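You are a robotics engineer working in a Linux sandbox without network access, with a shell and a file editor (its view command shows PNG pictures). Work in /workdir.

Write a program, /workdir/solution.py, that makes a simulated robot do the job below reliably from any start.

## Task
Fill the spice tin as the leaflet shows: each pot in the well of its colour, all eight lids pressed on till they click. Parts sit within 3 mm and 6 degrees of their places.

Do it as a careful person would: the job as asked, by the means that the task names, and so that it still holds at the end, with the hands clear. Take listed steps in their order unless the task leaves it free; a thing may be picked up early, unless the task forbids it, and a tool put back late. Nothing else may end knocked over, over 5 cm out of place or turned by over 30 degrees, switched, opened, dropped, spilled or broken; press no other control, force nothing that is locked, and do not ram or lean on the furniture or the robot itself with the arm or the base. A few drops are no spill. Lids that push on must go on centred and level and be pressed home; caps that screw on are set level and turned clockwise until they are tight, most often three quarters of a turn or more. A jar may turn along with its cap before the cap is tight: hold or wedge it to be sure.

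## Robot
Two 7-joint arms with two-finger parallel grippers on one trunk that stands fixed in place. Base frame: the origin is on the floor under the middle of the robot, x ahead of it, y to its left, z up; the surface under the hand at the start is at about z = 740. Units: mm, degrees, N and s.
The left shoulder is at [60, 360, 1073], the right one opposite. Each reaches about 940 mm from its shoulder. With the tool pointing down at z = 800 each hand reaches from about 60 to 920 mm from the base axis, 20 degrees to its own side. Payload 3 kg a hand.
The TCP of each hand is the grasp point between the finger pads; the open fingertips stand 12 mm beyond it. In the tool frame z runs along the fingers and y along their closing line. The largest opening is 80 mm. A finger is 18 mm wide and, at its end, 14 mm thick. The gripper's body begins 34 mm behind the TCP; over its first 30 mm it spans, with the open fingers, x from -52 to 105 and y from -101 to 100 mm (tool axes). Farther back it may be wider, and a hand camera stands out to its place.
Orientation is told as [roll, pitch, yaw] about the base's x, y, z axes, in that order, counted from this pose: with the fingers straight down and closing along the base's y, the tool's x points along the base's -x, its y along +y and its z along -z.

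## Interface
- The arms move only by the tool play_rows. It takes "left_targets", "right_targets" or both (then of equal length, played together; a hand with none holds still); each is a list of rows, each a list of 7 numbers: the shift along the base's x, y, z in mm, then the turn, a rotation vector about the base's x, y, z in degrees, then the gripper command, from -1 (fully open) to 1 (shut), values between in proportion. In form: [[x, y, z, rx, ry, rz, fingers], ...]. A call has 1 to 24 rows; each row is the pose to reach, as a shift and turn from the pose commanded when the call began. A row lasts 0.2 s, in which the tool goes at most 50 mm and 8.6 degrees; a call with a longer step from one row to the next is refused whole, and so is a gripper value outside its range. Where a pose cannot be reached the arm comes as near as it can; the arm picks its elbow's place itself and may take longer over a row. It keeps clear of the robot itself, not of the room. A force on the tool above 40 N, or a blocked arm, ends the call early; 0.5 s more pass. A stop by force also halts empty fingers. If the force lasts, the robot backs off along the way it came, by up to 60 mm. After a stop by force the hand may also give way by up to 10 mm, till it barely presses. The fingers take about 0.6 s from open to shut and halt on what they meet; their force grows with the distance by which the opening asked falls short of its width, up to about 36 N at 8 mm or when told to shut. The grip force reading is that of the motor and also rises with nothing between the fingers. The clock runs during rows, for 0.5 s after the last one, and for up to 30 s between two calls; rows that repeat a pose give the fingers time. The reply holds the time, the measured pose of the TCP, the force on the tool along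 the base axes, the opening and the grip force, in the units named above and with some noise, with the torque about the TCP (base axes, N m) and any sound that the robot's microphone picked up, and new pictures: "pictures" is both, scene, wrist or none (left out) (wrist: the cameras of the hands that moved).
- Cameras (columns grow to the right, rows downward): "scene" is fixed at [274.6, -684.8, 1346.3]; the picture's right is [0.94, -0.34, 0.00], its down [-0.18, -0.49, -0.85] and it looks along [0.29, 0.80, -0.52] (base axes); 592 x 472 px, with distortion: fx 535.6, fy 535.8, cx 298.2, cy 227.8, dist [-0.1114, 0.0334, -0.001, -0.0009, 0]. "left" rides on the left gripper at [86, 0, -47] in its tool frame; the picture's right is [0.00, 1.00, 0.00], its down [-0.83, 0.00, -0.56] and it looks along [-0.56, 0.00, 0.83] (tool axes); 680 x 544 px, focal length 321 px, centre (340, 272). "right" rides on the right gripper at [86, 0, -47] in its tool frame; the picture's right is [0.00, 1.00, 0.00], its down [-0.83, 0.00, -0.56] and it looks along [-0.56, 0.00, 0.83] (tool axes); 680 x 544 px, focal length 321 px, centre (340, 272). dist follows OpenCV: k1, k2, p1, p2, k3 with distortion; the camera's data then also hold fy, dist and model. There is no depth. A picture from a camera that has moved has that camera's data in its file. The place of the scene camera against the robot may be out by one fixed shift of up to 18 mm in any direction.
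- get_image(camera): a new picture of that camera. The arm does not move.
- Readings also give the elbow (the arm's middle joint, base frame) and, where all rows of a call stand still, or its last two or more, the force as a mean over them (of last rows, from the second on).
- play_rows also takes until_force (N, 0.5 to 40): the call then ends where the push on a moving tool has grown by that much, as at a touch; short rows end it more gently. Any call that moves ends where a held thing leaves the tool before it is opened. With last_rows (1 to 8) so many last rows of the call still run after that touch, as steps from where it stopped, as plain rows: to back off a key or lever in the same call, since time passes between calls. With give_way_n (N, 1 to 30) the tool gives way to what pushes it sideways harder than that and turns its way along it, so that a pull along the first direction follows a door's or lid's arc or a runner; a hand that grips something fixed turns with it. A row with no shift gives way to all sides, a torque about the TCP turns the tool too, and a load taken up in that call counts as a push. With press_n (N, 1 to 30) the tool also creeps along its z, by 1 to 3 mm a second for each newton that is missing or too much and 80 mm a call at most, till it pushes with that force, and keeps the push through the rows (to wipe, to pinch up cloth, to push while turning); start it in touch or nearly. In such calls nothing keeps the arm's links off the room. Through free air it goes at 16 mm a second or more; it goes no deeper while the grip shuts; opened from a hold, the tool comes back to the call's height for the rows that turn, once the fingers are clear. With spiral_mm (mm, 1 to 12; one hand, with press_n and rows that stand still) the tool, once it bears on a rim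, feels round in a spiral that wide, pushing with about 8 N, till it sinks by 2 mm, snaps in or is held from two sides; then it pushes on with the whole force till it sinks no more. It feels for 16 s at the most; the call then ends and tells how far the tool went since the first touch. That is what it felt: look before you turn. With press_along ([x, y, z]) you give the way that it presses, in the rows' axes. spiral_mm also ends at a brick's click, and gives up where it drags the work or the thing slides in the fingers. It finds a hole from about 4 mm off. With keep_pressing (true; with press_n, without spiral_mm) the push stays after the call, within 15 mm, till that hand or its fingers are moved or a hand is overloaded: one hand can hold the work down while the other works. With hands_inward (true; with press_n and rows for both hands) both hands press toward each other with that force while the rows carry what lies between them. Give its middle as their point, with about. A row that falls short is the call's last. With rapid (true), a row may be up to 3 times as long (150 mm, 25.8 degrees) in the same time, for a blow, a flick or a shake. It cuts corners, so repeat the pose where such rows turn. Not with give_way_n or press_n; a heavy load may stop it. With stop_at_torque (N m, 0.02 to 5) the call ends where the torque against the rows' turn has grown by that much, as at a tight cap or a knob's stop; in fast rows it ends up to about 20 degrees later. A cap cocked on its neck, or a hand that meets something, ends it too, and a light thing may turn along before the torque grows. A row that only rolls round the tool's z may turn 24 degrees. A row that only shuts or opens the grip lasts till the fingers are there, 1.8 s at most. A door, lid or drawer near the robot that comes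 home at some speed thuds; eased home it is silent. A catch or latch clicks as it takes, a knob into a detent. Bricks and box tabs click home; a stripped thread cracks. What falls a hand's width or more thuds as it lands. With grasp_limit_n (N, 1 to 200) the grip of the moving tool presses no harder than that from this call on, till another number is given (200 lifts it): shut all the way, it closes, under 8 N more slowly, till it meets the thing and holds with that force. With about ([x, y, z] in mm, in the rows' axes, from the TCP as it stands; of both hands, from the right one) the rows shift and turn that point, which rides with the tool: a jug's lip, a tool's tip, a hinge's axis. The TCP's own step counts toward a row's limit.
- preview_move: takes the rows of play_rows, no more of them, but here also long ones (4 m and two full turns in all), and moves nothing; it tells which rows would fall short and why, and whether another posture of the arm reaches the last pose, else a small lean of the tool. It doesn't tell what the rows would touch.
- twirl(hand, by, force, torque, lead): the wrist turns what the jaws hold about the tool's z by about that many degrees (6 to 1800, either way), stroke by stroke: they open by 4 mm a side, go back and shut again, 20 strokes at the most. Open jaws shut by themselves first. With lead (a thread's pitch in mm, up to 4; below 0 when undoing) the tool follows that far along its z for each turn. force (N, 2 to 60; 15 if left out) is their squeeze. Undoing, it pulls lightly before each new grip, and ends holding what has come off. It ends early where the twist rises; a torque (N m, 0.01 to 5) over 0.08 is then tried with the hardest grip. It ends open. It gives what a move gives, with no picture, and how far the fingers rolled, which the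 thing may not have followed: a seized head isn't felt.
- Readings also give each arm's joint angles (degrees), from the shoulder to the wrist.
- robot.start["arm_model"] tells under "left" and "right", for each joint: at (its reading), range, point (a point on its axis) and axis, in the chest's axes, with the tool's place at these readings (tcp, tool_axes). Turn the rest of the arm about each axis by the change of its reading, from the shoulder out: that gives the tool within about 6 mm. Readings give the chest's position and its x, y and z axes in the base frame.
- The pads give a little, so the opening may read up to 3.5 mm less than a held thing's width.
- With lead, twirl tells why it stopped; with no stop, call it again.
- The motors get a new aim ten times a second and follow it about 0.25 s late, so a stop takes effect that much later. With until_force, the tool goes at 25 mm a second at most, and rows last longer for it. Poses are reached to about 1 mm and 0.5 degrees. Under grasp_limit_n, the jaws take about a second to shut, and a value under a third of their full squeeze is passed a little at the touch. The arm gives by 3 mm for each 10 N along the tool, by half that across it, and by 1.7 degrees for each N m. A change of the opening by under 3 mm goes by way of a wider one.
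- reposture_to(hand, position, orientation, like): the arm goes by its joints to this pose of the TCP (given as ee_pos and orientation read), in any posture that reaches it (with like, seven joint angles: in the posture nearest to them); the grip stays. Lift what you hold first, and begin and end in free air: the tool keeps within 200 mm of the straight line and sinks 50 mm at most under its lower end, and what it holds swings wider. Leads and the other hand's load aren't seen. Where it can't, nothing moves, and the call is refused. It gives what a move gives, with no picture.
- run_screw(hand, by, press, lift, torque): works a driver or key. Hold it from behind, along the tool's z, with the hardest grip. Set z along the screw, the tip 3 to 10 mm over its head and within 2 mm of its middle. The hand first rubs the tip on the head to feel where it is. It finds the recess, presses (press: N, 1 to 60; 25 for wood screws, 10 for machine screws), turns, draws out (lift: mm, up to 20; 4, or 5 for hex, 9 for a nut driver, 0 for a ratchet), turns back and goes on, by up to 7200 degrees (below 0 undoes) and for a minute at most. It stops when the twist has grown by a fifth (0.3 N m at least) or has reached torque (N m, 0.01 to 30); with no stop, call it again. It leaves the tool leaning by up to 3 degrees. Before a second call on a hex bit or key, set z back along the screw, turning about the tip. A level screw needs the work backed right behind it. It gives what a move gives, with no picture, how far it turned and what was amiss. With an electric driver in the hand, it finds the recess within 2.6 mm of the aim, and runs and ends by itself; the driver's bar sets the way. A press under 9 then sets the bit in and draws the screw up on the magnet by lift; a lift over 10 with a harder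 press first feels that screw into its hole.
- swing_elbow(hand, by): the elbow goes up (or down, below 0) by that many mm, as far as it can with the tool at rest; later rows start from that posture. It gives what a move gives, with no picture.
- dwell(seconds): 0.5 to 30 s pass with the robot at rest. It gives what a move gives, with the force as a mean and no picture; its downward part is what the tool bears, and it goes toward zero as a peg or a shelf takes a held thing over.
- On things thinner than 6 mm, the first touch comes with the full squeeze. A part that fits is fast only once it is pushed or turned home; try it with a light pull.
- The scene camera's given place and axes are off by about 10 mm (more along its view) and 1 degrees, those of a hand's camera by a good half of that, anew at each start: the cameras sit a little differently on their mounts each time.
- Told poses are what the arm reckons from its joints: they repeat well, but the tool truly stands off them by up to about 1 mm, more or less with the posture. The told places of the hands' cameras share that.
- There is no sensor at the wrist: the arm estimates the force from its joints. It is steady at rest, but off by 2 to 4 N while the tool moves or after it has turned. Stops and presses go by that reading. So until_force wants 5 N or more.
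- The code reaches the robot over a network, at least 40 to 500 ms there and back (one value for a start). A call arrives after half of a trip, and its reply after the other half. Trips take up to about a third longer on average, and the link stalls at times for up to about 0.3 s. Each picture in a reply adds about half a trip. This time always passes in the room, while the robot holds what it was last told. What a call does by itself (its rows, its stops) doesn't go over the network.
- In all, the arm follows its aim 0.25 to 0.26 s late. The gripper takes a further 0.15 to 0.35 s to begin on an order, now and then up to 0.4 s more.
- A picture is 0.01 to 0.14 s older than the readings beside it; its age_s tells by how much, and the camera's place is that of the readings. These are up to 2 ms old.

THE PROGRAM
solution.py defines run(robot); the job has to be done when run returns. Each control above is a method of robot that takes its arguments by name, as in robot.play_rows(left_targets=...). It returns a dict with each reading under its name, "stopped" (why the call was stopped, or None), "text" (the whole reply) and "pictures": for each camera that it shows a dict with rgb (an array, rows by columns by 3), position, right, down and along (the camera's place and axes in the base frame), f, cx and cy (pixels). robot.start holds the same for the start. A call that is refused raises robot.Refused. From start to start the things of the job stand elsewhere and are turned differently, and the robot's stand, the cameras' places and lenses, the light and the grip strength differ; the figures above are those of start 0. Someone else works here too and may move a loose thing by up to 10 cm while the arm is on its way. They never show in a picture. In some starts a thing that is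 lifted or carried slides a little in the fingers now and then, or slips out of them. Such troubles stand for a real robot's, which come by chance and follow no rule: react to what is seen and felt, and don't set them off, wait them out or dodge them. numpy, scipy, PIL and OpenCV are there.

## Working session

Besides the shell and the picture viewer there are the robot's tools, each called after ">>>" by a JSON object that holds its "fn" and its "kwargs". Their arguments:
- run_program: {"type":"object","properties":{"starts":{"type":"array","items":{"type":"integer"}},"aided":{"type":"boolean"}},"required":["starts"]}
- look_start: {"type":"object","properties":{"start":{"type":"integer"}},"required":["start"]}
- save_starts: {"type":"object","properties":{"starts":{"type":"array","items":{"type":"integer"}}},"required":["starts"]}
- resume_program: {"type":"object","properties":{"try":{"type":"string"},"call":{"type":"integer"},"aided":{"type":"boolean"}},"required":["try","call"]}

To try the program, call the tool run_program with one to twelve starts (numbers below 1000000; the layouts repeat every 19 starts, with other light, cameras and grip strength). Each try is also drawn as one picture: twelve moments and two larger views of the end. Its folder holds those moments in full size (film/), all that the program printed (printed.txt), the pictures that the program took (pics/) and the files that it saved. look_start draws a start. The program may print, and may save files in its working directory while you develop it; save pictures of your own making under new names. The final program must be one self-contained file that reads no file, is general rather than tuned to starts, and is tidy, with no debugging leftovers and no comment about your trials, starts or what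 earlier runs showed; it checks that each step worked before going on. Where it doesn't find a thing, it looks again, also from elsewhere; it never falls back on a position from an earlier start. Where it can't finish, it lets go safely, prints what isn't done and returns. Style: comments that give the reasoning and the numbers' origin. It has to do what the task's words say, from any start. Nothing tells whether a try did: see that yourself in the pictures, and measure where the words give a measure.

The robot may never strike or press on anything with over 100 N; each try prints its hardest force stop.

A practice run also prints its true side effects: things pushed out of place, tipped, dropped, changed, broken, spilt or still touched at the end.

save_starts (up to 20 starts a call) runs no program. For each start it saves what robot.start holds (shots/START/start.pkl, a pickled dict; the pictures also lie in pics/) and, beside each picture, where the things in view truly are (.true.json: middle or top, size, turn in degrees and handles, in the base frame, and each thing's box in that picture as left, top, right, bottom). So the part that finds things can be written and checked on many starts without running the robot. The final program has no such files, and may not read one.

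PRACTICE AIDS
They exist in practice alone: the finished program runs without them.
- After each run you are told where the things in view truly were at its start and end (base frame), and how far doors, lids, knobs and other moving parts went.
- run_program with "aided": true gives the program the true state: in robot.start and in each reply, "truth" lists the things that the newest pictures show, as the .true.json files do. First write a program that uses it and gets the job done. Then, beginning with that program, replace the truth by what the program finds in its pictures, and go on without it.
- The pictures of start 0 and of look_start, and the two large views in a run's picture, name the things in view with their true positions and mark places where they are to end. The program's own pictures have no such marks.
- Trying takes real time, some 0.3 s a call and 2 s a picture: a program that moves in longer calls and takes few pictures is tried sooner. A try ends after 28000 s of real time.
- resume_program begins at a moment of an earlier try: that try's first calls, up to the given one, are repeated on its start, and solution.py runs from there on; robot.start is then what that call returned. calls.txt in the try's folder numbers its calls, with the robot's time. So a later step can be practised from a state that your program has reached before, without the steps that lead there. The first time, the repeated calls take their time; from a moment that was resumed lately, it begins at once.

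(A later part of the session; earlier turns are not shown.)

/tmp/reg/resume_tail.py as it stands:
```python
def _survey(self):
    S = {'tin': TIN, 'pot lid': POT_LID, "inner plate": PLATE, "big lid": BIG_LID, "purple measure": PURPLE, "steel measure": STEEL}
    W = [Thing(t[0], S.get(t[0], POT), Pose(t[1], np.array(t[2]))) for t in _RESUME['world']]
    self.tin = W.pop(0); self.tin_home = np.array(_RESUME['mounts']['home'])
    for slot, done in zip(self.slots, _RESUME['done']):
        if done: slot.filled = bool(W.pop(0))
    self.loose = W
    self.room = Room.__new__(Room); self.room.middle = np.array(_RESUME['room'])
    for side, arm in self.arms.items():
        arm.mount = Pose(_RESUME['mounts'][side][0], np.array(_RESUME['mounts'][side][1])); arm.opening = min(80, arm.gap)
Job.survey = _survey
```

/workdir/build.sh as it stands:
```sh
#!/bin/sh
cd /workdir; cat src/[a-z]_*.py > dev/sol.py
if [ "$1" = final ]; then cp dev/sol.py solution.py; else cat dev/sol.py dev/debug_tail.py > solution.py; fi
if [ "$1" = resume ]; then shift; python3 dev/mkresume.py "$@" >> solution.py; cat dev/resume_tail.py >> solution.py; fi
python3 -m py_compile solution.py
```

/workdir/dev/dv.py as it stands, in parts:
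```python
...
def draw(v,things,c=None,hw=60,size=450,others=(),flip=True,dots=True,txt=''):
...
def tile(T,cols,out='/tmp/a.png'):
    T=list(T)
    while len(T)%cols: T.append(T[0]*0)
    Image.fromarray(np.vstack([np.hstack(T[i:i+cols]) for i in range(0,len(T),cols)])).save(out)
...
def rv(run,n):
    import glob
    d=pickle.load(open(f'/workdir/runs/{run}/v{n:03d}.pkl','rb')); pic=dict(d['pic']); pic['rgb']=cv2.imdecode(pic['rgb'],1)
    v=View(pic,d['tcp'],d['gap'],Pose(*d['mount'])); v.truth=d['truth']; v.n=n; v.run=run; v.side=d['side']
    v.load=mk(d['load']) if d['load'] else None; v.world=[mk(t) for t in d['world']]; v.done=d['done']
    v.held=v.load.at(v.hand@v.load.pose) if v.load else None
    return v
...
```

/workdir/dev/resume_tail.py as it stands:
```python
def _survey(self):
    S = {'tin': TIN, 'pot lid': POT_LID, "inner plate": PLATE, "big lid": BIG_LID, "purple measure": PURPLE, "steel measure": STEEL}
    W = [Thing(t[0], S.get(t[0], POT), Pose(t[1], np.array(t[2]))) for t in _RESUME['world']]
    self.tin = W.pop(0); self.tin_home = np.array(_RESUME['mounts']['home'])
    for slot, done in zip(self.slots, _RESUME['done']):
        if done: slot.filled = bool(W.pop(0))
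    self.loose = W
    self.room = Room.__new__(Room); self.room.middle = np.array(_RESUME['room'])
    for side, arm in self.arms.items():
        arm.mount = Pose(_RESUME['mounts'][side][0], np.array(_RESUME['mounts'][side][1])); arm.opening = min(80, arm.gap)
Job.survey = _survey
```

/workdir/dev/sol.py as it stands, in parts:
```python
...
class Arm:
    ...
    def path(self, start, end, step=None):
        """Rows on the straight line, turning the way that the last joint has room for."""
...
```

>>> {"fn": "run_program", "kwargs": {"starts": [169,170,171,163], "aided": true}}

```text
start 169: the program ran to its end; ended at 211 s after 129 calls; force stops 0; side effects: none; picture: runs/030_start169/film.png
truly, at the start (base frame, mm): round spice tin middle [651.0, 226.0, 790.0], turned 95.0 degrees; salt pot middle [536.0, 656.0, 771.0], turned 15.0 degrees; chilli pot middle [564.0, -22.0, 771.0], turned -14.0 degrees; turmeric pot middle [456.0, 314.0, 759.0], turned -176.0 degrees; mustard pot middle [425.0, 567.0, 759.0], turned 57.0 degrees; curry leaf pot middle [489.0, -109.0, 771.0], turned 53.0 degrees; dal pot middle [423.0, 483.0, 759.0], turned 114.0 degrees; cumin pot middle [593.0, 65.0, 771.0], turned -90.0 degrees; small steel measure middle [708.0, 415.0, 757.0], turned -171.0 degrees; purple measure middle [729.0, 78.0, 759.0], turned 0.0 degrees; notched inner plate middle [759.0, 559.0, 762.0], turned -6.0 degrees; pot lid middle [602.0, 449.0, 764.0], turned 138.0 degrees; pot lid middle [418.0, 123.0, 752.0], turned 76.0 degrees; pot lid middle [422.0, 233.0, 752.0], turned 60.0 degrees; pot lid middle [418.0, 11.0, 752.0], turned 7.0 degrees; pot lid middle [517.0, 74.0, 764.0], turned -90.0 degrees
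truly, at the end (base frame, mm): round spice tin middle [651.0, 227.0, 790.0], turned 95.0 degrees; salt pot middle [536.0, 656.0, 771.0], turned 15.0 degrees; chilli pot middle [564.0, -22.0, 771.0], turned -14.0 degrees; turmeric pot middle [456.0, 314.0, 759.0], turned -176.0 degrees; mustard pot middle [425.0, 567.0, 759.0], turned 57.0 degrees; curry leaf pot middle [489.0, -109.0, 771.0], turned 53.0 degrees; dal pot middle [423.0, 483.0, 759.0], turned 114.0 degrees; cumin pot middle [593.0, 65.0, 771.0], turned -90.0 degrees; small steel measure middle [708.0, 415.0, 757.0], turned -171.0 degrees; purple measure middle [729.0, 78.0, 759.0], turned 0.0 degrees; notched inner plate middle [651.0, 227.0, 824.0], turned 95.0 degrees; pot lid middle [602.0, 449.0, 764.0], turned 138.0 degrees; pot lid middle [418.0, 123.0, 752.0], turned 76.0 degrees; pot lid middle [422.0, 233.0, 752.0], turned 60.0 degrees; pot lid middle [418.0, 11.0, 752.0], turned 7.0 degrees; pot lid middle [517.0, 74.0, 764.0], turned -90.0 degrees
inner plate: it is not where it was
Not done: salt pot, chilli pot, turmeric pot, mustard pot, curry leaf pot, dal pot, cumin pot, salt pot's lid, chilli pot's lid, turmeric pot's lid, mustard pot's lid, curry leaf pot's lid, dal pot's lid, cumin pot's lid, purple measure, steel measure, big lid

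start 170: the program ran to its end; ended at 173 s after 106 calls; force stops 0; side effects: none; picture: runs/030_start170/film.png
truly, at the start (base frame, mm): round spice tin middle [790.0, 78.0, 790.0], turned -90.0 degrees; salt pot middle [643.0, 467.0, 771.0], turned -126.0 degrees; chilli pot middle [590.0, -133.0, 771.0], turned -4.0 degrees; turmeric pot middle [543.0, 331.0, 759.0], turned 103.0 degrees; mustard pot middle [618.0, 216.0, 771.0], turned -174.0 degrees; curry leaf pot middle [527.0, -341.0, 759.0], turned -34.0 degrees; dal pot middle [524.0, 446.0, 759.0], turned 137.0 degrees; cumin pot middle [525.0, -232.0, 759.0], turned 167.0 degrees; small steel measure middle [838.0, 229.0, 757.0], turned 0.0 degrees; purple measure middle [823.0, -82.0, 759.0], turned -166.0 degrees; notched inner plate middle [858.0, 447.0, 762.0], turned 14.0 degrees; pot lid middle [630.0, 138.0, 764.0], turned 74.0 degrees; pot lid middle [552.0, -20.0, 752.0], turned -75.0 degrees; pot lid middle [665.0, -72.0, 764.0], turned 99.0 degrees; pot lid middle [634.0, 43.0, 764.0], turned 163.0 degrees; pot lid middle [530.0, 121.0, 752.0], turned 95.0 degrees
truly, at the end (base frame, mm): round spice tin middle [791.0, 77.0, 790.0], turned -90.0 degrees; salt pot middle [643.0, 467.0, 771.0], turned -126.0 degrees; chilli pot middle [590.0, -133.0, 771.0], turned -4.0 degrees; turmeric pot middle [543.0, 331.0, 759.0], turned 103.0 degrees; mustard pot middle [618.0, 216.0, 771.0], turned -174.0 degrees; curry leaf pot middle [527.0, -341.0, 759.0], turned -34.0 degrees; dal pot middle [524.0, 446.0, 759.0], turned 137.0 degrees; cumin pot middle [525.0, -232.0, 759.0], turned 167.0 degrees; small steel measure middle [838.0, 229.0, 757.0], turned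 0.0 degrees; purple measure middle [823.0, -82.0, 759.0], turned -166.0 degrees; notched inner plate middle [792.0, 78.0, 824.0], turned -90.0 degrees; pot lid middle [630.0, 138.0, 764.0], turned 74.0 degrees; pot lid middle [552.0, -20.0, 752.0], turned -75.0 degrees; pot lid middle [665.0, -72.0, 764.0], turned 99.0 degrees; pot lid middle [634.0, 43.0, 764.0], turned 163.0 degrees; pot lid middle [530.0, 121.0, 752.0], turned 95.0 degrees
Not done: salt pot, chilli pot, turmeric pot, mustard pot, curry leaf pot, dal pot, cumin pot, salt pot's lid, chilli pot's lid, turmeric pot's lid, mustard pot's lid, curry leaf pot's lid, dal pot's lid, cumin pot's lid, purple measure, steel measure, big lid

start 171: the program ran to its end; ended at 171 s after 94 calls; force stops 0; side effects: none; picture: runs/030_start171/film.png
truly, at the start (base frame, mm): round spice tin middle [735.0, 180.0, 790.0], turned -90.0 degrees; salt pot middle [591.0, 503.0, 771.0], turned 25.0 degrees; chilli pot middle [477.0, 57.0, 759.0], turned 161.0 degrees; turmeric pot middle [585.0, 259.0, 771.0], turned 87.0 degrees; mustard pot middle [661.0, 331.0, 771.0], turned 131.0 degrees; curry leaf pot middle [559.0, -243.0, 771.0], turned -158.0 degrees; dal pot middle [556.0, 601.0, 771.0], turned -78.0 degrees; cumin pot middle [643.0, 15.0, 771.0], turned -90.0 degrees; small steel measure middle [782.0, 332.0, 757.0], turned 0.0 degrees; purple measure middle [779.0, 28.0, 759.0], turned 0.0 degrees; notched inner plate middle [793.0, 586.0, 762.0], turned 37.0 degrees; pot lid middle [474.0, 356.0, 752.0], turned 172.0 degrees; pot lid middle [494.0, 269.0, 752.0], turned 3.0 degrees; pot lid middle [578.0, 373.0, 764.0], turned 99.0 degrees; pot lid middle [479.0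, -34.0, 752.0], turned -112.0 degrees; pot lid middle [588.0, -154.0, 764.0], turned 3.0 degrees
truly, at the end (base frame, mm): round spice tin middle [735.0, 180.0, 790.0], turned -90.0 degrees; salt pot middle [591.0, 503.0, 771.0], turned 25.0 degrees; chilli pot middle [477.0, 57.0, 759.0], turned 161.0 degrees; turmeric pot middle [585.0, 259.0, 771.0], turned 87.0 degrees; mustard pot middle [661.0, 331.0, 771.0], turned 131.0 degrees; curry leaf pot middle [559.0, -243.0, 771.0], turned -158.0 degrees; dal pot middle [556.0, 601.0, 771.0], turned -78.0 degrees; cumin pot middle [643.0, 15.0, 771.0], turned -90.0 degrees; small steel measure middle [782.0, 332.0, 757.0], turned 0.0 degrees; purple measure middle [779.0, 28.0, 759.0], turned 0.0 degrees; notched inner plate middle [735.0, 180.0, 824.0], turned -90.0 degrees; pot lid middle [474.0, 356.0, 752.0], turned 172.0 degrees; pot lid middle [494.0, 269.0, 752.0], turned 3.0 degrees; pot lid middle [578.0, 373.0, 764.0], turned 99.0 degrees; pot lid middle [479.0, -34.0, 752.0], turned -112.0 degrees; pot lid middle [588.0, -154.0, 764.0], turned 3.0 degrees
Not done: salt pot, chilli pot, turmeric pot, mustard pot, curry leaf pot, dal pot, cumin pot, salt pot's lid, chilli pot's lid, turmeric pot's lid, mustard pot's lid, curry leaf pot's lid, dal pot's lid, cumin pot's lid, purple measure, steel measure, big lid

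start 163: the program ran to its end; ended at 224 s after 98 calls; force stops 0; side effects: none; picture: runs/030_start163/film.png
truly, at the start (base frame, mm): round spice tin middle [785.0, 130.0, 790.0], turned -90.0 degrees; salt pot middle [564.0, 595.0, 759.0], turned -15.0 degrees; chilli pot middle [621.0, -55.0, 771.0], turned 166.0 degrees; turmeric pot middle [656.0, 316.0, 771.0], turned 84.0 degrees; mustard pot middle [736.0, 305.0, 771.0], turned 96.0 degrees; curry leaf pot middle [662.0, -244.0, 771.0], turned -12.0 degrees; dal pot middle [540.0, 251.0, 759.0], turned -112.0 degrees; cumin pot middle [542.0, -159.0, 759.0], turned -169.0 degrees; small steel measure middle [541.0, 466.0, 752.0], turned 161.0 degrees; purple measure middle [829.0, -22.0, 759.0], turned 0.0 degrees; notched inner plate middle [747.0, 475.0, 762.0], turned -164.0 degrees; pot lid middle [556.0, 373.0, 758.0], turned 34.0 degrees; pot lid middle [538.0, -2.0, 752.0], turned 22.0 degrees; pot lid middle [605.0, 99.0, 764.0], turned 1.0 degrees; pot lid middle [643.0, -139.0, 764.0], turned -78.0 degrees; pot lid middle [523.0, 86.0, 752.0], turned 143.0 degrees
truly, at the end (base frame, mm): round spice tin middle [785.0, 129.0, 790.0], turned -90.0 degrees; salt pot middle [564.0, 595.0, 759.0], turned -15.0 degrees; chilli pot middle [621.0, -55.0, 771.0], turned 166.0 degrees; turmeric pot middle [656.0, 316.0, 771.0], turned 84.0 degrees; mustard pot middle [736.0, 305.0, 771.0], turned 96.0 degrees; curry leaf pot middle [662.0, -244.0, 771.0], turned -12.0 degrees; dal pot middle [540.0, 251.0, 759.0], turned -112.0 degrees; cumin pot middle [542.0, -159.0, 759.0], turned -169.0 degrees; small steel measure middle [541.0, 466.0, 752.0], turned 161.0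 degrees; purple measure middle [829.0, -22.0, 759.0], turned 0.0 degrees; notched inner plate middle [786.0, 129.0, 824.0], turned -90.0 degrees; pot lid middle [556.0, 373.0, 758.0], turned 34.0 degrees; pot lid middle [538.0, -2.0, 752.0], turned 22.0 degrees; pot lid middle [605.0, 99.0, 764.0], turned 1.0 degrees; pot lid middle [643.0, -139.0, 764.0], turned -78.0 degrees; pot lid middle [523.0, 86.0, 752.0], turned 143.0 degrees
Not done: salt pot, chilli pot, turmeric pot, mustard pot, curry leaf pot, dal pot, cumin pot, salt pot's lid, chilli pot's lid, turmeric pot's lid, mustard pot's lid, curry leaf pot's lid, dal pot's lid, cumin pot's lid, purple measure, steel measure, big lid
```

```bash
cd /workdir; for r in runs/030*; do echo $r $(grep -E "HOME" $r/log.txt | cut -d' ' -f3); done; ./build.sh; cat dev/sab_slip.py >> solution.py
```

```text
runs/030_start163 False True
runs/030_start169 False False True
runs/030_start170 False True
runs/030_start171 True
```

>>> {"fn": "run_program", "kwargs": {"starts": [172,174,177,179,181,183], "aided": true}}

```text
start 172: the program ran to its end; ended at 3414 s after 1674 calls; force stops 0; side effects: sb dal on the floor; picture: runs/031_start172/film.png
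truly, at the start (base frame, mm): round spice tin middle [685.0, 130.0, 790.0], turned -90.0 degrees; salt pot middle [484.0, 597.0, 759.0], turned -44.0 degrees; chilli pot middle [517.0, -104.0, 771.0], turned -90.0 degrees; turmeric pot middle [537.0, 265.0, 771.0], turned 21.0 degrees; mustard pot middle [431.0, 259.0, 759.0], turned 90.0 degrees; curry leaf pot middle [435.0, -107.0, 759.0], turned -73.0 degrees; dal pot middle [470.0, 461.0, 767.0], turned -147.0 degrees; cumin pot middle [593.0, -35.0, 771.0], turned -90.0 degrees; small steel measure middle [638.0, 299.0, 757.0], turned 179.0 degrees; purple measure middle [729.0, -22.0, 759.0], turned 0.0 degrees; notched inner plate middle [666.0, 437.0, 762.0], turned 95.0 degrees; pot lid middle [460.0, 350.0, 758.0], turned -172.0 degrees; pot lid middle [418.0, 87.0, 752.0], turned -33.0 degrees; pot lid middle [517.0, 130.0, 764.0], turned -90.0 degrees; pot lid middle [508.0, 0.0, 764.0], turned 99.0 degrees; pot lid middle [418.0, -20.0, 752.0], turned 15.0 degrees
truly, at the end (base frame, mm): round spice tin middle [685.0, 130.0, 790.0], turned -90.0 degrees; salt pot middle [686.0, 130.0, 775.0], turned -109.0 degrees; chilli pot middle [685.0, 66.0, 775.0], turned -31.0 degrees; turmeric pot middle [741.0, 98.0, 775.0], turned 4.0 degrees; mustard pot middle [740.0, 163.0, 775.0], turned 112.0 degrees; curry leaf pot middle [685.0, 194.0, 775.0], turned 12.0 degrees; cumin pot middle [595.0, -35.0, 771.0], turned -89.0 degrees; small steel measure middle [640.0, 300.0, 757.0], turned 178.0 degrees; purple measure middle [729.0, -22.0, 759.0], turned 0.0 degrees; notched inner plate middle [666.0, 437.0, 762.0], turned 95.0 degrees; pot lid middle [460.0, 350.0, 758.0], turned -172.0 degrees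; pot lid middle [418.0, 87.0, 752.0], turned -33.0 degrees; pot lid middle [517.0, 130.0, 764.0], turned -90.0 degrees; pot lid middle [507.0, 1.0, 764.0], turned 100.0 degrees; pot lid middle [418.0, -20.0, 752.0], turned 15.0 degrees; pot lid middle [477.0, -264.0, 762.0], turned 169.0 degrees
curry leaf pot: it slipped out of the fingers
dal pot: it slipped out of the fingers
dal pot: it is not to be seen
dal pot: it is not to be seen
dal pot: it is not to be seen
dal pot: it is not to be seen
dal pot: it is not to be seen
dal pot: it is not to be seen
dal pot: it is not to be seen
dal pot: it is not to be seen
dal pot: it is not to be seen
dal pot: it is not to be seen
dal pot: it is not to be seen
Stopped: the dal pot could not be put in.
Not done: dal pot, cumin pot, salt pot's lid, chilli pot's lid, turmeric pot's lid, mustard pot's lid, curry leaf pot's lid, dal pot's lid, cumin pot's lid, inner plate, purple measure, steel measure, big lid

start 174: the program ran to its end; ended at 1555 s after 768 calls; force stops 0; side effects: none; picture: runs/031_start174/film.png
truly, at the start (base frame, mm): round spice tin middle [685.0, 80.0, 790.0], turned -90.0 degrees; salt pot middle [589.0, 427.0, 771.0], turned 51.0 degrees; chilli pot middle [453.0, -156.0, 759.0], turned -26.0 degrees; turmeric pot middle [512.0, 173.0, 771.0], turned 68.0 degrees; mustard pot middle [435.0, 171.0, 759.0], turned 70.0 degrees; curry leaf pot middle [543.0, -120.0, 771.0], turned 37.0 degrees; dal pot middle [595.0, 324.0, 771.0], turned -33.0 degrees; cumin pot middle [505.0, -44.0, 771.0], turned -3.0 degrees; small steel measure middle [781.0, 285.0, 757.0], turned -60.0 degrees; purple measure middle [729.0, -72.0, 759.0], turned 0.0 degrees; notched inner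 plate middle [765.0, 469.0, 762.0], turned 76.0 degrees; pot lid middle [517.0, 314.0, 764.0], turned -90.0 degrees; pot lid middle [505.0, 72.0, 764.0], turned 36.0 degrees; pot lid middle [431.0, 385.0, 752.0], turned 14.0 degrees; pot lid middle [430.0, 251.0, 752.0], turned -69.0 degrees; pot lid middle [423.0, -241.0, 752.0], turned -114.0 degrees
truly, at the end (base frame, mm): round spice tin middle [685.0, 80.0, 790.0], turned -90.0 degrees; small steel measure middle [643.0, 79.0, 822.0], turned -90.0 degrees; purple measure middle [727.0, 82.0, 824.0], turned -90.0 degrees; notched inner plate middle [685.0, 80.0, 824.0], turned -90.0 degrees; big round lid middle [685.0, 80.0, 842.0], turned 17.0 degrees
chilli pot: it slipped out of the fingers
turmeric pot's lid: it slipped out of the fingers
purple measure: it slipped out of the fingers
big lid: it slipped out of the fingers
The tin is filled and shut.

start 177: the program ran to its end; ended at 2365 s after 1058 calls; force stops 0; side effects: none; picture: runs/031_start177/film.png
truly, at the start (base frame, mm): round spice tin middle [735.0, 180.0, 790.0], turned -90.0 degrees; salt pot middle [644.0, 330.0, 771.0], turned -53.0 degrees; chilli pot middle [596.0, -104.0, 771.0], turned 20.0 degrees; turmeric pot middle [484.0, 546.0, 759.0], turned 138.0 degrees; mustard pot middle [556.0, 422.0, 771.0], turned 90.0 degrees; curry leaf pot middle [510.0, -128.0, 765.0], turned 166.0 degrees; dal pot middle [571.0, 633.0, 765.0], turned 77.0 degrees; cumin pot middle [484.0, 125.0, 759.0], turned 92.0 degrees; small steel measure middle [771.0, 361.0, 757.0], turned -4.0 degrees; purple measure middle [685.0, 11.0, 759.0], turned -174.0 degrees; notched inner plate middle [751.0, 518.0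, 762.0], turned 97.0 degrees; pot lid middle [468.0, 364.0, 752.0], turned -73.0 degrees; pot lid middle [567.0, 258.0, 764.0], turned -90.0 degrees; pot lid middle [482.0, 248.0, 752.0], turned 43.0 degrees; pot lid middle [820.0, 34.0, 764.0], turned 88.0 degrees; pot lid middle [479.0, 13.0, 752.0], turned -81.0 degrees
truly, at the end (base frame, mm): round spice tin middle [735.0, 180.0, 790.0], turned -90.0 degrees; small steel measure middle [693.0, 180.0, 822.0], turned -90.0 degrees; purple measure middle [777.0, 181.0, 824.0], turned -90.0 degrees; notched inner plate middle [735.0, 181.0, 824.0], turned -90.0 degrees; big round lid middle [735.0, 180.0, 842.0], turned 36.0 degrees
salt pot: it slipped out of the fingers
chilli pot: it slipped out of the fingers
dal pot: it slipped out of the fingers
mustard pot's lid: it slipped out of the fingers
turmeric pot's lid: it slipped out of the fingers
salt pot's lid: it slipped out of the fingers
inner plate: it slipped out of the fingers
purple measure: it slipped out of the fingers
steel measure: it slipped out of the fingers
big lid: it slipped out of the fingers
The tin is filled and shut.

start 179: the program ran to its end; ended at 2988 s after 1361 calls; force stops 0; side effects: none; picture: runs/031_start179/film.png
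truly, at the start (base frame, mm): round spice tin middle [722.0, -27.0, 790.0], turned -1.0 degrees; salt pot middle [482.0, 219.0, 759.0], turned 80.0 degrees; chilli pot middle [468.0, -223.0, 759.0], turned -129.0 degrees; turmeric pot middle [604.0, 167.0, 771.0], turned 2.0 degrees; mustard pot middle [572.0, 465.0, 759.0], turned -92.0 degrees; curry leaf pot middle [599.0, -190.0, 771.0], turned -61.0 degrees; dal pot middle [709.0, 147.0, 771.0], turned -98.0 degrees; cumin pot middle [587.0, -505.0, 759.0], turned -12.0 degrees; small steel measure middle [799.0, 194.0, 757.0], turned -48.0 degrees; purple measure middle [758.0, -179.0, 759.0], turned -168.0 degrees; notched inner plate middle [744.0, 408.0, 762.0], turned 150.0 degrees; pot lid middle [478.0, 311.0, 752.0], turned 168.0 degrees; pot lid middle [475.0, -30.0, 752.0], turned -2.0 degrees; pot lid middle [559.0, 48.0, 764.0], turned -172.0 degrees; pot lid middle [562.0, -35.0, 764.0], turned 121.0 degrees; pot lid middle [481.0, -129.0, 752.0], turned 146.0 degrees
truly, at the end (base frame, mm): round spice tin middle [722.0, -27.0, 790.0], turned -1.0 degrees; salt pot middle [723.0, -27.0, 775.0], turned 59.0 degrees; chilli pot middle [787.0, -28.0, 775.0], turned -146.0 degrees; turmeric pot middle [755.0, 28.0, 775.0], turned 20.0 degrees; mustard pot middle [690.0, 29.0, 781.0], turned -153.0 degrees; curry leaf pot middle [599.0, -190.0, 771.0], turned -61.0 degrees; dal pot middle [709.0, 147.0, 771.0], turned -98.0 degrees; cumin pot middle [753.0, -83.0, 775.0], turned 86.0 degrees; small steel measure middle [799.0, 194.0, 757.0], turned -48.0 degrees; purple measure middle [758.0, -179.0, 759.0], turned -168.0 degrees; notched inner plate middle [744.0, 408.0, 762.0], turned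 150.0 degrees; pot lid middle [478.0, 311.0, 752.0], turned 168.0 degrees; pot lid middle [475.0, -30.0, 752.0], turned -2.0 degrees; pot lid middle [559.0, 48.0, 764.0], turned -172.0 degrees; pot lid middle [562.0, -35.0, 764.0], turned 121.0 degrees; pot lid middle [481.0, -129.0, 752.0], turned 146.0 degrees
salt pot: it slipped out of the fingers
cumin pot: it slipped out of the fingers
mustard pot: it slipped out of the fingers
mustard pot: it slipped out of the fingers
mustard pot: the fingers missed it
mustard pot: the right arm fell short
mustard pot: it is not where it was
mustard pot: it is not where it was
mustard pot: the hand cannot get at it
mustard pot: it is not to be seen
mustard pot: it is not to be seen
mustard pot: it is not to be seen
mustard pot: it is not to be seen
Stopped: the mustard pot could not be put in.
Not done: mustard pot, curry leaf pot, dal pot, salt pot's lid, chilli pot's lid, turmeric pot's lid, mustard pot's lid, curry leaf pot's lid, dal pot's lid, cumin pot's lid, inner plate, purple measure, steel measure, big lid

start 181: the program ran to its end; ended at 2203 s after 1142 calls; force stops 0; side effects: none; picture: runs/031_start181/film.png
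truly, at the start (base frame, mm): round spice tin middle [785.0, 230.0, 790.0], turned -90.0 degrees; salt pot middle [645.0, 516.0, 771.0], turned -135.0 degrees; chilli pot middle [548.0, -36.0, 759.0], turned -166.0 degrees; turmeric pot middle [527.0, 416.0, 759.0], turned -76.0 degrees; mustard pot middle [524.0, 257.0, 759.0], turned 56.0 degrees; curry leaf pot middle [740.0, -247.0, 759.0], turned 71.0 degrees; dal pot middle [574.0, 709.0, 759.0], turned 177.0 degrees; cumin pot middle [668.0, -98.0, 771.0], turned -159.0 degrees; small steel measure middle [915.0, 276.0, 757.0], turned 87.0 degrees; purple measure middle [829.0, 78.0, 759.0], turned 0.0 degrees; notched inner plate middle [805.0, 625.0, 762.0], turned -5.0 degrees; pot lid middle [540.0, 525.0, 752.0], turned -25.0 degrees; pot lid middle [614.0, 368.0, 764.0], turned -143.0 degrees; pot lid middle [628.0, 213.0, 764.0], turned 158.0 degrees; pot lid middle [541.0, 40.0, 752.0], turned 89.0 degrees; pot lid middle [536.0, 151.0, 752.0], turned 95.0 degrees
truly, at the end (base frame, mm): round spice tin middle [786.0, 229.0, 790.0], turned -90.0 degrees; salt pot middle [787.0, 229.0, 775.0], turned -118.0 degrees; turmeric pot middle [841.0, 197.0, 775.0], turned -150.0 degrees; mustard pot middle [842.0, 261.0, 775.0], turned 95.0 degrees; curry leaf pot middle [786.0, 294.0, 775.0], turned 40.0 degrees; dal pot middle [731.0, 261.0, 775.0], turned 87.0 degrees; small steel measure middle [915.0, 276.0, 757.0], turned 87.0 degrees; purple measure middle [829.0, 78.0, 759.0], turned 0.0 degrees; notched inner plate middle [805.0, 625.0, 762.0], turned -5.0 degrees; pot lid middle [842.0, 261.0, 800.0], turned -43.0 degrees; pot lid middle [440.0, -25.0, 752.0], turned 179.0 degrees; pot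 lid middle [628.0, 213.0, 764.0], turned 158.0 degrees; pot lid middle [541.0, 40.0, 752.0], turned 89.0 degrees; pot lid middle [536.0, 151.0, 752.0], turned 95.0 degrees; pot lid middle [532.0, -128.0, 752.0], turned -110.0 degrees; pot lid middle [641.0, -266.0, 752.0], turned -103.0 degrees
salt pot: it slipped out of the fingers
turmeric pot: it slipped out of the fingers
chilli pot: it slipped out of the fingers
cumin pot: it is not where it was
cumin pot: it slipped out of the fingers
turmeric pot's lid: it did not go home
turmeric pot's lid: it did not go home
turmeric pot's lid: it did not go home
turmeric pot's lid: it did not go home
turmeric pot's lid: it did not go home
turmeric pot's lid: it did not go home
turmeric pot's lid: it did not go home
turmeric pot's lid: it did not go home
turmeric pot's lid: it did not go home
turmeric pot's lid: it did not go home
turmeric pot's lid: it did not go home
turmeric pot's lid: it did not go home
Stopped: the turmeric pot's lid could not be put in.
Not done: salt pot's lid, chilli pot's lid, turmeric pot's lid, curry leaf pot's lid, dal pot's lid, cumin pot's lid, inner plate, purple measure, steel measure, big lid

start 183: the program ran to its end; ended at 1292 s after 710 calls; force stops 0; side effects: none; picture: runs/031_start183/film.png
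truly, at the start (base frame, mm): round spice tin middle [688.0, 14.0, 790.0], turned 5.0 degrees; salt pot middle [571.0, 503.0, 759.0], turned -125.0 degrees; chilli pot middle [432.0, -163.0, 759.0], turned -27.0 degrees; turmeric pot middle [418.0, 29.0, 759.0], turned 88.0 degrees; mustard pot middle [443.0, 347.0, 759.0], turned -28.0 degrees; curry leaf pot middle [569.0, -202.0, 771.0], turned -10.0 degrees; dal pot middle [563.0, 398.0, 771.0], turned 19.0 degrees; cumin pot middle [508.0, -285.0, 771.0], turned 65.0 degrees; small steel measure middle [740.0, 240.0, 757.0], turned 18.0 degrees; purple measure middle [431.0, -268.0, 747.0], turned 95.0 degrees; notched inner plate middle [743.0, 408.0, 762.0], turned 160.0 degrees; pot lid middle [434.0, 462.0, 752.0], turned -22.0 degrees; pot lid middle [638.0, 194.0, 764.0], turned 5.0 degrees; pot lid middle [556.0, 268.0, 764.0], turned 160.0 degrees; pot lid middle [517.0, -85.0, 764.0], turned 166.0 degrees; pot lid middle [424.0, -64.0, 752.0], turned 149.0 degrees
truly, at the end (base frame, mm): round spice tin middle [689.0, 14.0, 790.0], turned 4.0 degrees; small steel measure middle [694.0, -28.0, 822.0], turned 4.0 degrees; purple measure middle [683.0, 58.0, 824.0], turned 4.0 degrees; notched inner plate middle [689.0, 14.0, 824.0], turned 4.0 degrees; big round lid middle [689.0, 14.0, 842.0], turned -2.0 degrees
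cumin pot: it slipped out of the fingers
chilli pot's lid: it slipped out of the fingers
purple measure: it slipped out of the fingers
steel measure: it slipped out of the fingers
big lid: it slipped out of the fingers
The tin is filled and shut.
```

```bash
cd /workdir; echo == 181; awk '/PLAN turmeric pot \[/{f=1} /PLAN (mustard pot |curry)/{if(f&&n>3)exit} f{n++;print}' runs/031_start181/log.txt | cut -c1-190 | head -60; awk '/PLAN turmeric pot.s/{f=1} f' runs/031_start181/log.txt | head -14 | cut -c1-190
```

```text
== 181
[545] PLAN turmeric pot [527.3 416.8 740. ] y-0.0 t0.0 cost 5.3 left lean -5.0 w 50.0 
[551]   recheck [79] None 0.74 [527.1 416.4 740. ] y-0.0 t0.0 err [0.1 0.4 0. ] tilt 0.0/0
[554]   recheck [80] None 0.73 [527.5 416.1 740. ] y-0.0 t0.0 err [0.5 0.1 0. ] tilt 0.0/0
[554]   recheck [80, 79] None 0.79 [527.3 416.2 740. ] y-0.0 t0.0 err [0.3 0.2 0. ] tilt 0.0/0
[560]   picked [ -3.1   0.3 -37.5] [ 5.  -0.2] 48.4 [  4  23  -8 143  19   8 -13]
[564] !! DROP turmeric [742.4 265.9 888. ]
[566] !! SETBACK in play it slipped out of the fingers
[566] !! RECOVER turmeric pot [742.6 266.3 887.5] y-17.9 t5.0 0.0 []
[576]   tin [81, 82] True 0.78 [785.4 229.7 751.9] y-90.1 t0.0 err [ 0.4  0.7 -0.1] tilt 0.0/0 dyaw -0.1
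[576] !! FIND ['turmeric pot'] (array([742.6, 266.3, 887.5]),)
[600] STOCK 85 92 {}
[600] !! TILTED turmeric pot [625.0, 336.0, 781.0] 149
[625] !! IDENT [95, 94, 96, 87] [621.6 345.9 765.4] y-2.8 t31.4 0.76 [621.8 346.1 764.5] y-56.6 t31.6 err [ 0.2  0.7 -0.3] tilt 31.6/149
[625]   new [('turmeric', '[621.8 346.1 764.5] y-56.6 t31.6')] missing []
[625] PLAN turmeric pot [621.8 346.1 764.5] y-56.6 t31.6 cost 5.3 left lean -5.0 w 50.0 
[637]   recheck [97] None 0.69 [621.7 346.7 764.6] y-55.6 t31.9 err [ 0.3  1.3 -0.3] tilt 31.9/149
[640]   recheck [98] None 0.55 [621.8 346.4 764.7] y-55.9 t32.1 err [ 0.3  1.  -0.2] tilt 32.1/149
[640]   recheck [98, 97] None 0.68 [621.7 346.6 764.8] y-55.7 t32.2 err [ 0.2  1.1 -0.2] tilt 32.2/149
[645]   picked [ -2.6   0.  -38.2] [ 4.9 -0.3] 48.3 [ 19  35 -10 112 -26  48  -2]
[650]   load 99 0.42 0.39 0.39 [ -2.6   0.3 -38.3] axis [ 4.9 -0.3] gap 48.3 err [-0.2  0.6  0. ] tilt 0.4/178
[650]   tin [99] True 0.74 [785.1 229.9 752.1] y-90.1 t0.0 err [0.1 0.9 0.1] tilt 0.0/0 dyaw -0.1
[654]   load 100 0.40 0.42 0.43 [ -2.6   0.3 -38.3] axis [ 4.9 -0.4] gap 48.3 err [-0.3  1.   0.2] tilt 0.4/179
[654]   tin [100] True 0.70 [785.2 229.9 752.2] y-90.1 t0.0 err [0.2 0.9 0.2] tilt 0.0/0 dyaw -0.1
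[664]   tin [101] True 0.74 [785.1 230.  752. ] y-90.1 t0.0 err [0.1 1.  0. ] tilt 0.0/0 dyaw -0.1
[664]   sits turmeric pot [101] [ 0.5 -0.1  0. ] tilt 0.0 [0.64, 0.6] err [0.  0.8 0. ] tilt 0.0/180
[1186] PLAN turmeric pot's lid [614.3 368.8 752. ] y-0.0 t0.0 cost 3.0 left lean -5.0 w 17.0 
[1192]   recheck [176] None 0.67 [612.3 370.5 752. ] y-0.0 t0.0 err [-0.7  0.5  0. ] tilt 0.0/0
[1195]   recheck [177] None 0.63 [612.7 370.3 752. ] y-0.0 t0.0 err [-0.3  0.3  0. ] tilt 0.0/0
[1195]   recheck [177, 176] None 0.70 [612.6 370.3 752. ] y-0.0 t0.0 err [-0.4  0.3  0. ] tilt 0.0/0
[1200]   picked [ -1.    0.  -24.1] [4.6 0.1] 15.3 [  5  30  -5 128   8  16  -7]
[1204]   load 178 0.60 0.60 0.60 [ -1.    0.  -24.1] axis [4.6 0. ] gap 15.3 err [0.5 0.6 0. ] tilt 0.2/0
[1204]   tin [178] True 0.75 [785.4 229.7 752.2] y-90.1 t0.0 err [0.4 0.7 0.2] tilt 0.0/0 dyaw -0.1
[1207]   load 179 0.62 0.62 0.62 [ -0.9   0.  -24. ] axis [4.6 0.1] gap 15.3 err [0.  0.8 0.4] tilt 0.3/0
[1207]   tin [179] True 0.72 [785.2 229.9 752.1] y-90.2 t0.0 err [0.2 0.9 0.1] tilt 0.0/0 dyaw -0.2
[1215]     play l {'until_force': 14} left [ -0.4  -0.  -10.9] F [0.2, 0.4, 1.5] gap 15.3 ['stopped in row 12 (left hand): the force on the tool changed by as much as was asked; the commande
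[1216]   load 180 0.59 0.59 0.59 [ -0.9   0.1 -24. ] axis [ 4.6 -0. ] gap 15.3 err [-0.3  0.4  0.3] tilt 0.6/1
[1216]   tin [180] True 0.77 [784.9 229.7 751.9] y-90.1 t0.0 err [-0.1  0.7 -0.1] tilt 0.0/0 dyaw -0.1
[1219]   load 181 0.62 0.63 0.63 [ -0.9   0.  -24. ] axis [4.6 0. ] gap 15.3 err [-0.6  0.2  0.6] tilt 0.2/1
[1219]   tin [181] True 0.72 [785.  229.7 752.2] y-90.2 t0.0 err [-0.   0.7  0.2] tilt 0.0/0 dyaw -0.2
```

```bash
cd /workdir; awk '/PLAN mustard pot \[/{f=1} f' runs/031_start179/log.txt | grep -v "  tin \[\|STOCK" | cut -c1-175 | head -95; echo; grep -A3 "DROP dal" runs/031_start172/log.txt | cut -c1-200
```

```text
[1055] PLAN mustard pot [572.  463.6 740. ] y-0.0 t0.0 cost 5.6 left lean 5.0 w 50.0 
[1067]   recheck [164] None 0.59 [571.6 463.8 740. ] y-0.0 t0.0 err [-0.4 -1.2  0. ] tilt 0.0/0
[1070]   recheck [165] None 0.59 [571.  464.2 740. ] y-0.0 t0.0 err [-1.  -0.8  0. ] tilt 0.0/0
[1070]   recheck [165, 164] None 0.62 [571.3 463.8 740. ] y-0.0 t0.0 err [-0.7 -1.2  0. ] tilt 0.0/0
[1076]   picked [  2.4   0.  -37.6] [-4.8 -0.1] 48.5 [-16  28   4 129   4  25  51]
[1081] !! DROP mustard [660.5 142.3 888.1]
[1083] !! SETBACK in play it slipped out of the fingers
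[1083] !! RECOVER mustard pot [660.4 142.4 888.5] y-27.7 t2.7 0.0 []
[1095] !! FIND ['mustard pot'] (array([660.4, 142.4, 888.5]),)
[1118] !! TILTED mustard pot [690.0, 215.0, 777.0] 90
[1176] !! IDENT [179, 177, 176, 178] [709.7 219.  774.3] y-168.8 t87.6 0.61 [671.  211.2 776.8] y11.4 t90.2 err [-0.4  0.  -0.3] tilt 90.2/90
[1176]   new [('mustard', '[671.  211.2 776.8] y11.4 t90.2')] missing []
[1176] PLAN mustard pot [671.  211.2 776.8] y11.4 t90.2 cost inf left lean -25.0 w 50.0 
[1176] !! STAND UP mustard [671.  211.2 776.8] y11.4 t90.2
[1189]   recheck [180] None 0.44 [671.2 211.  776.6] y11.5 t90.1 err [-0.2 -0.2 -0.4] tilt 90.1/90
[1192]   recheck [181] None 0.40 [671.3 211.3 776.5] y11.6 t90.1 err [-0.1  0.1 -0.6] tilt 90.1/90
[1192]   recheck [181, 180] None 0.47 [671.3 211.  776.3] y11.6 t90.1 err [-0.1 -0.1 -0.7] tilt 90.1/90
[1198]   picked 4.5 [-16.    0.  -15.1] [47. -0.] 48.5 [ 6 60  0 65 18 85  8]
[1212]   lowered [580.  200.  761.5] y-8.6 t25.2 hand left [586.5 198.1 782.6] y-18.7 t30.1 [  5  34  14 138  16 -23 -20] [302.8, 316.0, 1287.1]
[1218] !! FIND ['mustard pot'] (array([580. , 200. , 761.5]),)
[1229] !! elbow [-129.1, 474.1, 1314.0]
[1276] !! IDENT [188, 190, 189, 184] [585.7 198.5 752. ] y-0.0 t0.0 0.72 [585.4 198.3 752. ] y0.0 t0.0 err [-1.6 -0.7  0. ] tilt 0.0/0
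[1276]   new [('mustard', '[585.4 198.3 752. ] y0.0 t0.0')] missing []
[1276] PLAN mustard pot [585.4 198.3 752. ] y0.0 t0.0 cost 5.5 left lean 5.0 w 50.0 
[1287]   recheck [191] None 0.55 [585.3 198.7 752. ] y0.0 t0.0 err [-1.7 -0.3  0. ] tilt 0.0/0
[1291]   recheck [192] None 0.53 [584.8 198.7 752. ] y0.0 t0.0 err [-2.2 -0.3  0. ] tilt 0.0/0
[1291]   recheck [192, 191] None 0.54 [585.1 198.9 752. ] y0.0 t0.0 err [-1.9 -0.1  0. ] tilt 0.0/0
[1296]   picked [  3.3   0.2 -37.8] [-5.1  0.1] 48.3 [ 30  30 -12 122  12  33  -7]
[1300] !! SETBACK in play it slipped out of the fingers
[1300] !! RECOVER mustard pot [687.   31.6 888.2] y-60.6 t5.0 0.0 ['stopped in row 2 (left hand): the held thing left the tool; the commanded pose is now the measured one']
[1334] !! IDENT [193, 194, 195, 198] [690.1  28.3 755.7] y-1.2 t0.0 0.51 [680.9  46.  780.8] y-65.0 t90.3 err [-1.1 -0.2 -0.2] tilt 90.3/90
[1334] !! FIND [] (array([687. ,  31.6, 888.2]),)
[1334] PLAN mustard pot [680.9  46.  780.8] y-65.0 t90.3 cost inf left lean -25.0 w 50.0 
[1334] !! STAND UP mustard [680.9  46.  780.8] y-65.0 t90.3
[1356]   recheck [199] None 0.42 [681.7  46.5 780.8] y-64.0 t90.1 err [ 0.   0.4 -0.3] tilt 90.1/90
[1360]   recheck [200] None 0.39 [681.8  46.9 780.6] y-64.4 t89.4 err [ 0.   0.8 -0.2] tilt 89.4/90
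[1360]   recheck [200, 199] None 0.43 [681.9  46.6 780.5] y-64.3 t89.1 err [ 0.1  0.5 -0.2] tilt 89.1/90
[1365] !! SETBACK in pick the fingers missed it
[1365] !! RECOVER mustard pot [693.7  28.7 817.7] y120.4 t1.0 0.0 []
[1369] !! SETBACK in recover the right arm fell short
[1369] !! RECOVER mustard pot [691.2  25.9 838.9] y120.4 t1.3 4.1 []
[1411] !! IDENT [201, 203, 206, 202] [691.2  28.8 755.8] y-1.2 t0.0 0.40 None
[1411] !! FIND ['mustard pot'] (array([691.2,  25.9, 838.9]),)
[1456] !! TILTED mustard pot [690.0, 29.0, 781.0] 90
[1520] !! IDENT [220, 217, 209, 219] [681.3  45.4 780.5] y-62.6 t90.3 0.52 [681.6  45.5 780.9] y-62.6 t89.8 err [ 0.3 -0.3 -0. ] tilt 89.8/90
[1520]   new [('mustard', '[681.6  45.5 780.9] y-62.6 t89.8')] missing []
[1520] PLAN mustard pot [681.6  45.5 780.9] y-62.6 t89.8 cost inf left lean -25.0 w 50.0 
[1520] !! STAND UP mustard [681.6  45.5 780.9] y-62.6 t89.8
[1540] !! SETBACK in recheck it is not where it was
[1540] !! RECOVER mustard pot [692.1  25.3 893.1] y-60.3 t0.3 51.0 []
[1571] !! IDENT [222, 223, 224, 227] [690.3  28.5 755.7] y-1.2 t0.0 0.51 [680.7  45.4 780.7] y-63.0 t90.3 err [-0.7 -0.5 -0.4] tilt 90.3/90
[1571] !! FIND [] (array([692.1,  25.3, 893.1]),)
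[1571] PLAN mustard pot [680.7  45.4 780.7] y-63.0 t90.3 cost inf left lean -25.0 w 50.0 
[1571] !! STAND UP mustard [680.7  45.4 780.7] y-63.0 t90.3
[1585] !! SETBACK in recheck it is not where it was
[1585] !! RECOVER mustard pot [691.5  25.8 892.3] y-60.1 t0.1 52.0 []
[1618] !! IDENT [229, 231, 230, 234] [690.3  28.2 755.5] y-1.2 t0.0 0.50 None
[1618] !! FIND ['mustard pot'] (array([691.5,  25.8, 892.3]),)
[1664] !! TILTED mustard pot [690.0, 29.0, 781.0] 90
[1728] !! IDENT [245, 248, 247, 243] [680.9  45.5 780.6] y-62.2 t90.4 0.53 [681.4  45.7 780.7] y-63.1 t89.8 err [-0.  -0.3 -0.3] tilt 89.8/90
[1728]   new [('mustard', '[681.4  45.7 780.7] y-63.1 t89.8')] missing []
[1728] PLAN mustard pot [681.4  45.7 780.7] y-63.1 t89.8 cost inf left lean -25.0 w 50.0 
[1728] !! STAND UP mustard [681.4  45.7 780.7] y-63.1 t89.8
[1728] !! SETBACK in stand_up the hand cannot get at it
[1728] !! RECOVER mustard pot [708.6  -6.5 855.9] y117.8 t0.3 80.1 []
[1776] !! IDENT [249, 251, 250, 254] [691.5  28.9 755.9] y-1.2 t0.0 0.43 None
[1776] !! FIND ['mustard pot'] (array([708.6,  -6.5, 855.9]),)
[1820] !! TILTED mustard pot [690.0, 29.0, 781.0] 90
[1879] !! IDENT [268, 265, 257, 267] [680.5  44.9 780.6] y-62.3 t90.4 0.50 None
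[1879]   new [] missing ['mustard pot']
[1958] !! TILTED mustard pot [690.0, 29.0, 781.0] 90
[1987] !! IDENT [291, 289, 290, 282] [ 846.8 -377.5  721.1] y-0.4 t14.6 0.22 None
[2045] !! IDENT [292, 295, 294, 288] [681.1  45.6 780.5] y-63.5 t90.7 0.49 None
[2079] !! IDENT [292, 298, 296, 299] [758.2  43.3 765.3] y-104.3 t36.3 0.28 None
[2079]   new [] missing ['mustard pot']
[2079] !! RECOVER mustard pot [794.6  44.5 855.4] y-162.1 t0.3 80.1 []
[2095] !! FIND ['mustard pot'] (array([794.6,  44.5, 855.4]),)
[2133] !! TILTED mustard pot [690.0, 29.0, 781.0] 90
[2189] !! IDENT [316, 305, 313, 306] [697.2  10.5 780.4] y116.7 t86.8 0.42 None
[2223] !! IDENT [316, 320, 315, 306] [681.7 -79.5 766.4] y77.4 t35.6 0.23 None
[2223]   new [] missing ['mustard pot']
[2297] !! TILTED mustard pot [690.0, 29.0, 781.0] 90
[2358] !! IDENT [345, 342, 344, 324] [698.5  10.5 779.5] y117.1 t87.6 0.50 None
[2380] !! IDENT [348, 347, 346, 335] [ 835.5 -428.3  763.8] y0.1 t54.9 0.22 None
[2380]   new [] missing ['mustard pot']
[2380] !! RECOVER mustard pot [ 844.4 -467.1  853.6] y80.4 t0.3 80.1 []
[2395] !! FIND ['mustard pot'] (array([ 844.4, -467.1,  853.6]),)
[2414] !! TILTED mustard pot [690.0, 29.0, 781.0] 90
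[2451] !! IDENT [361, 359, 360, 358] [ 807.1 -408.2  729. ] y0.5 t21.6 0.20 None
[2451]   new [] missing ['mustard pot']
[2554] !! TILTED mustard pot [690.0, 29.0, 781.0] 90
[2595] !! IDENT [389, 386, 387, 388] [ 747.  -259.8  732.2] y-0.4 t11.3 0.11 None
[2653] !! IDENT [393, 390, 384, 392] [681.3  45.4 780.6] y-63.2 t90.4 0.48 None
[2653]   new [] missing ['mustard pot']
[2653] !! RECOVER mustard pot [707.4  -6.9 855. ] y116.8 t0.3 80.1 []

[634] !! DROP dal [582.2 247.4 889.6]
[635] !! SETBACK in play it slipped out of the fingers
[635] !! RECOVER dal pot [582.2 247.4 889.6] y-17.9 t2.8 0.0 ['heard: thud']
[646]   tin [88, 89] True 0.78 [685.1 129.8 751.9] y-90.0 t0.0 err [ 0.1 -0.2 -0.1] tilt 0.0/0 dyaw 0.0
```

```bash
cd /workdir; cat > /tmp/t2.py <<'E'
import sys; sys.path.insert(0,'/workdir/dev')
from dv import *
T=[]
for n in (93,94,95,96,97,98):
    v=rv('031_start181',n); T.append(draw(v,[],(625,336,781),45,310,txt=str(n)))
v=rv('031_start181',99); T.append(draw(v,[],v.held.middle,45,310,txt='99'))
v=rv('031_start181',80); T.append(draw(v,[],(527,416,759),45,310,txt='80 upright'))
for n in (195,196,197,198,199,200,221,228):
    v=rv('031_start179',n); T.append(draw(v,[],(690,29,781),70,310,txt=str(n)))
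tile(T,4)
E
python3 /tmp/t2.py; awk '/^\[1360\]/{f=1} /^\[1411\]/{f=0} f' runs/031_start179/log.txt | cut -c1-250; grep -n "^[0-9]* 136[0-9]\." runs/031_start179/calls.txt
```

```text
[1360]   recheck [200] None 0.39 [681.8  46.9 780.6] y-64.4 t89.4 err [ 0.   0.8 -0.2] tilt 89.4/90
[1360]   recheck [200, 199] None 0.43 [681.9  46.6 780.5] y-64.3 t89.1 err [ 0.1  0.5 -0.2] tilt 89.1/90
[1365] !! SETBACK in pick the fingers missed it
[1365] !! RECOVER mustard pot [693.7  28.7 817.7] y120.4 t1.0 0.0 []
[1369] !! SETBACK in recover the right arm fell short
[1369] !! RECOVER mustard pot [691.2  25.9 838.9] y120.4 t1.3 4.1 []
[1382]   tin [201, 202] True 0.72 [722.  -27.3 751.8] y-1.2 t0.0 err [ 0.  -0.3 -0.2] tilt 0.0/0 dyaw -0.2
643:643 1360.0 s play_rows
644:644 1360.3 s get_image
645:645 1363.5 s play_rows
646:646 1365.4 s play_rows
647:647 1368.0 s play_rows
648:648 1369.3 s play_rows
```

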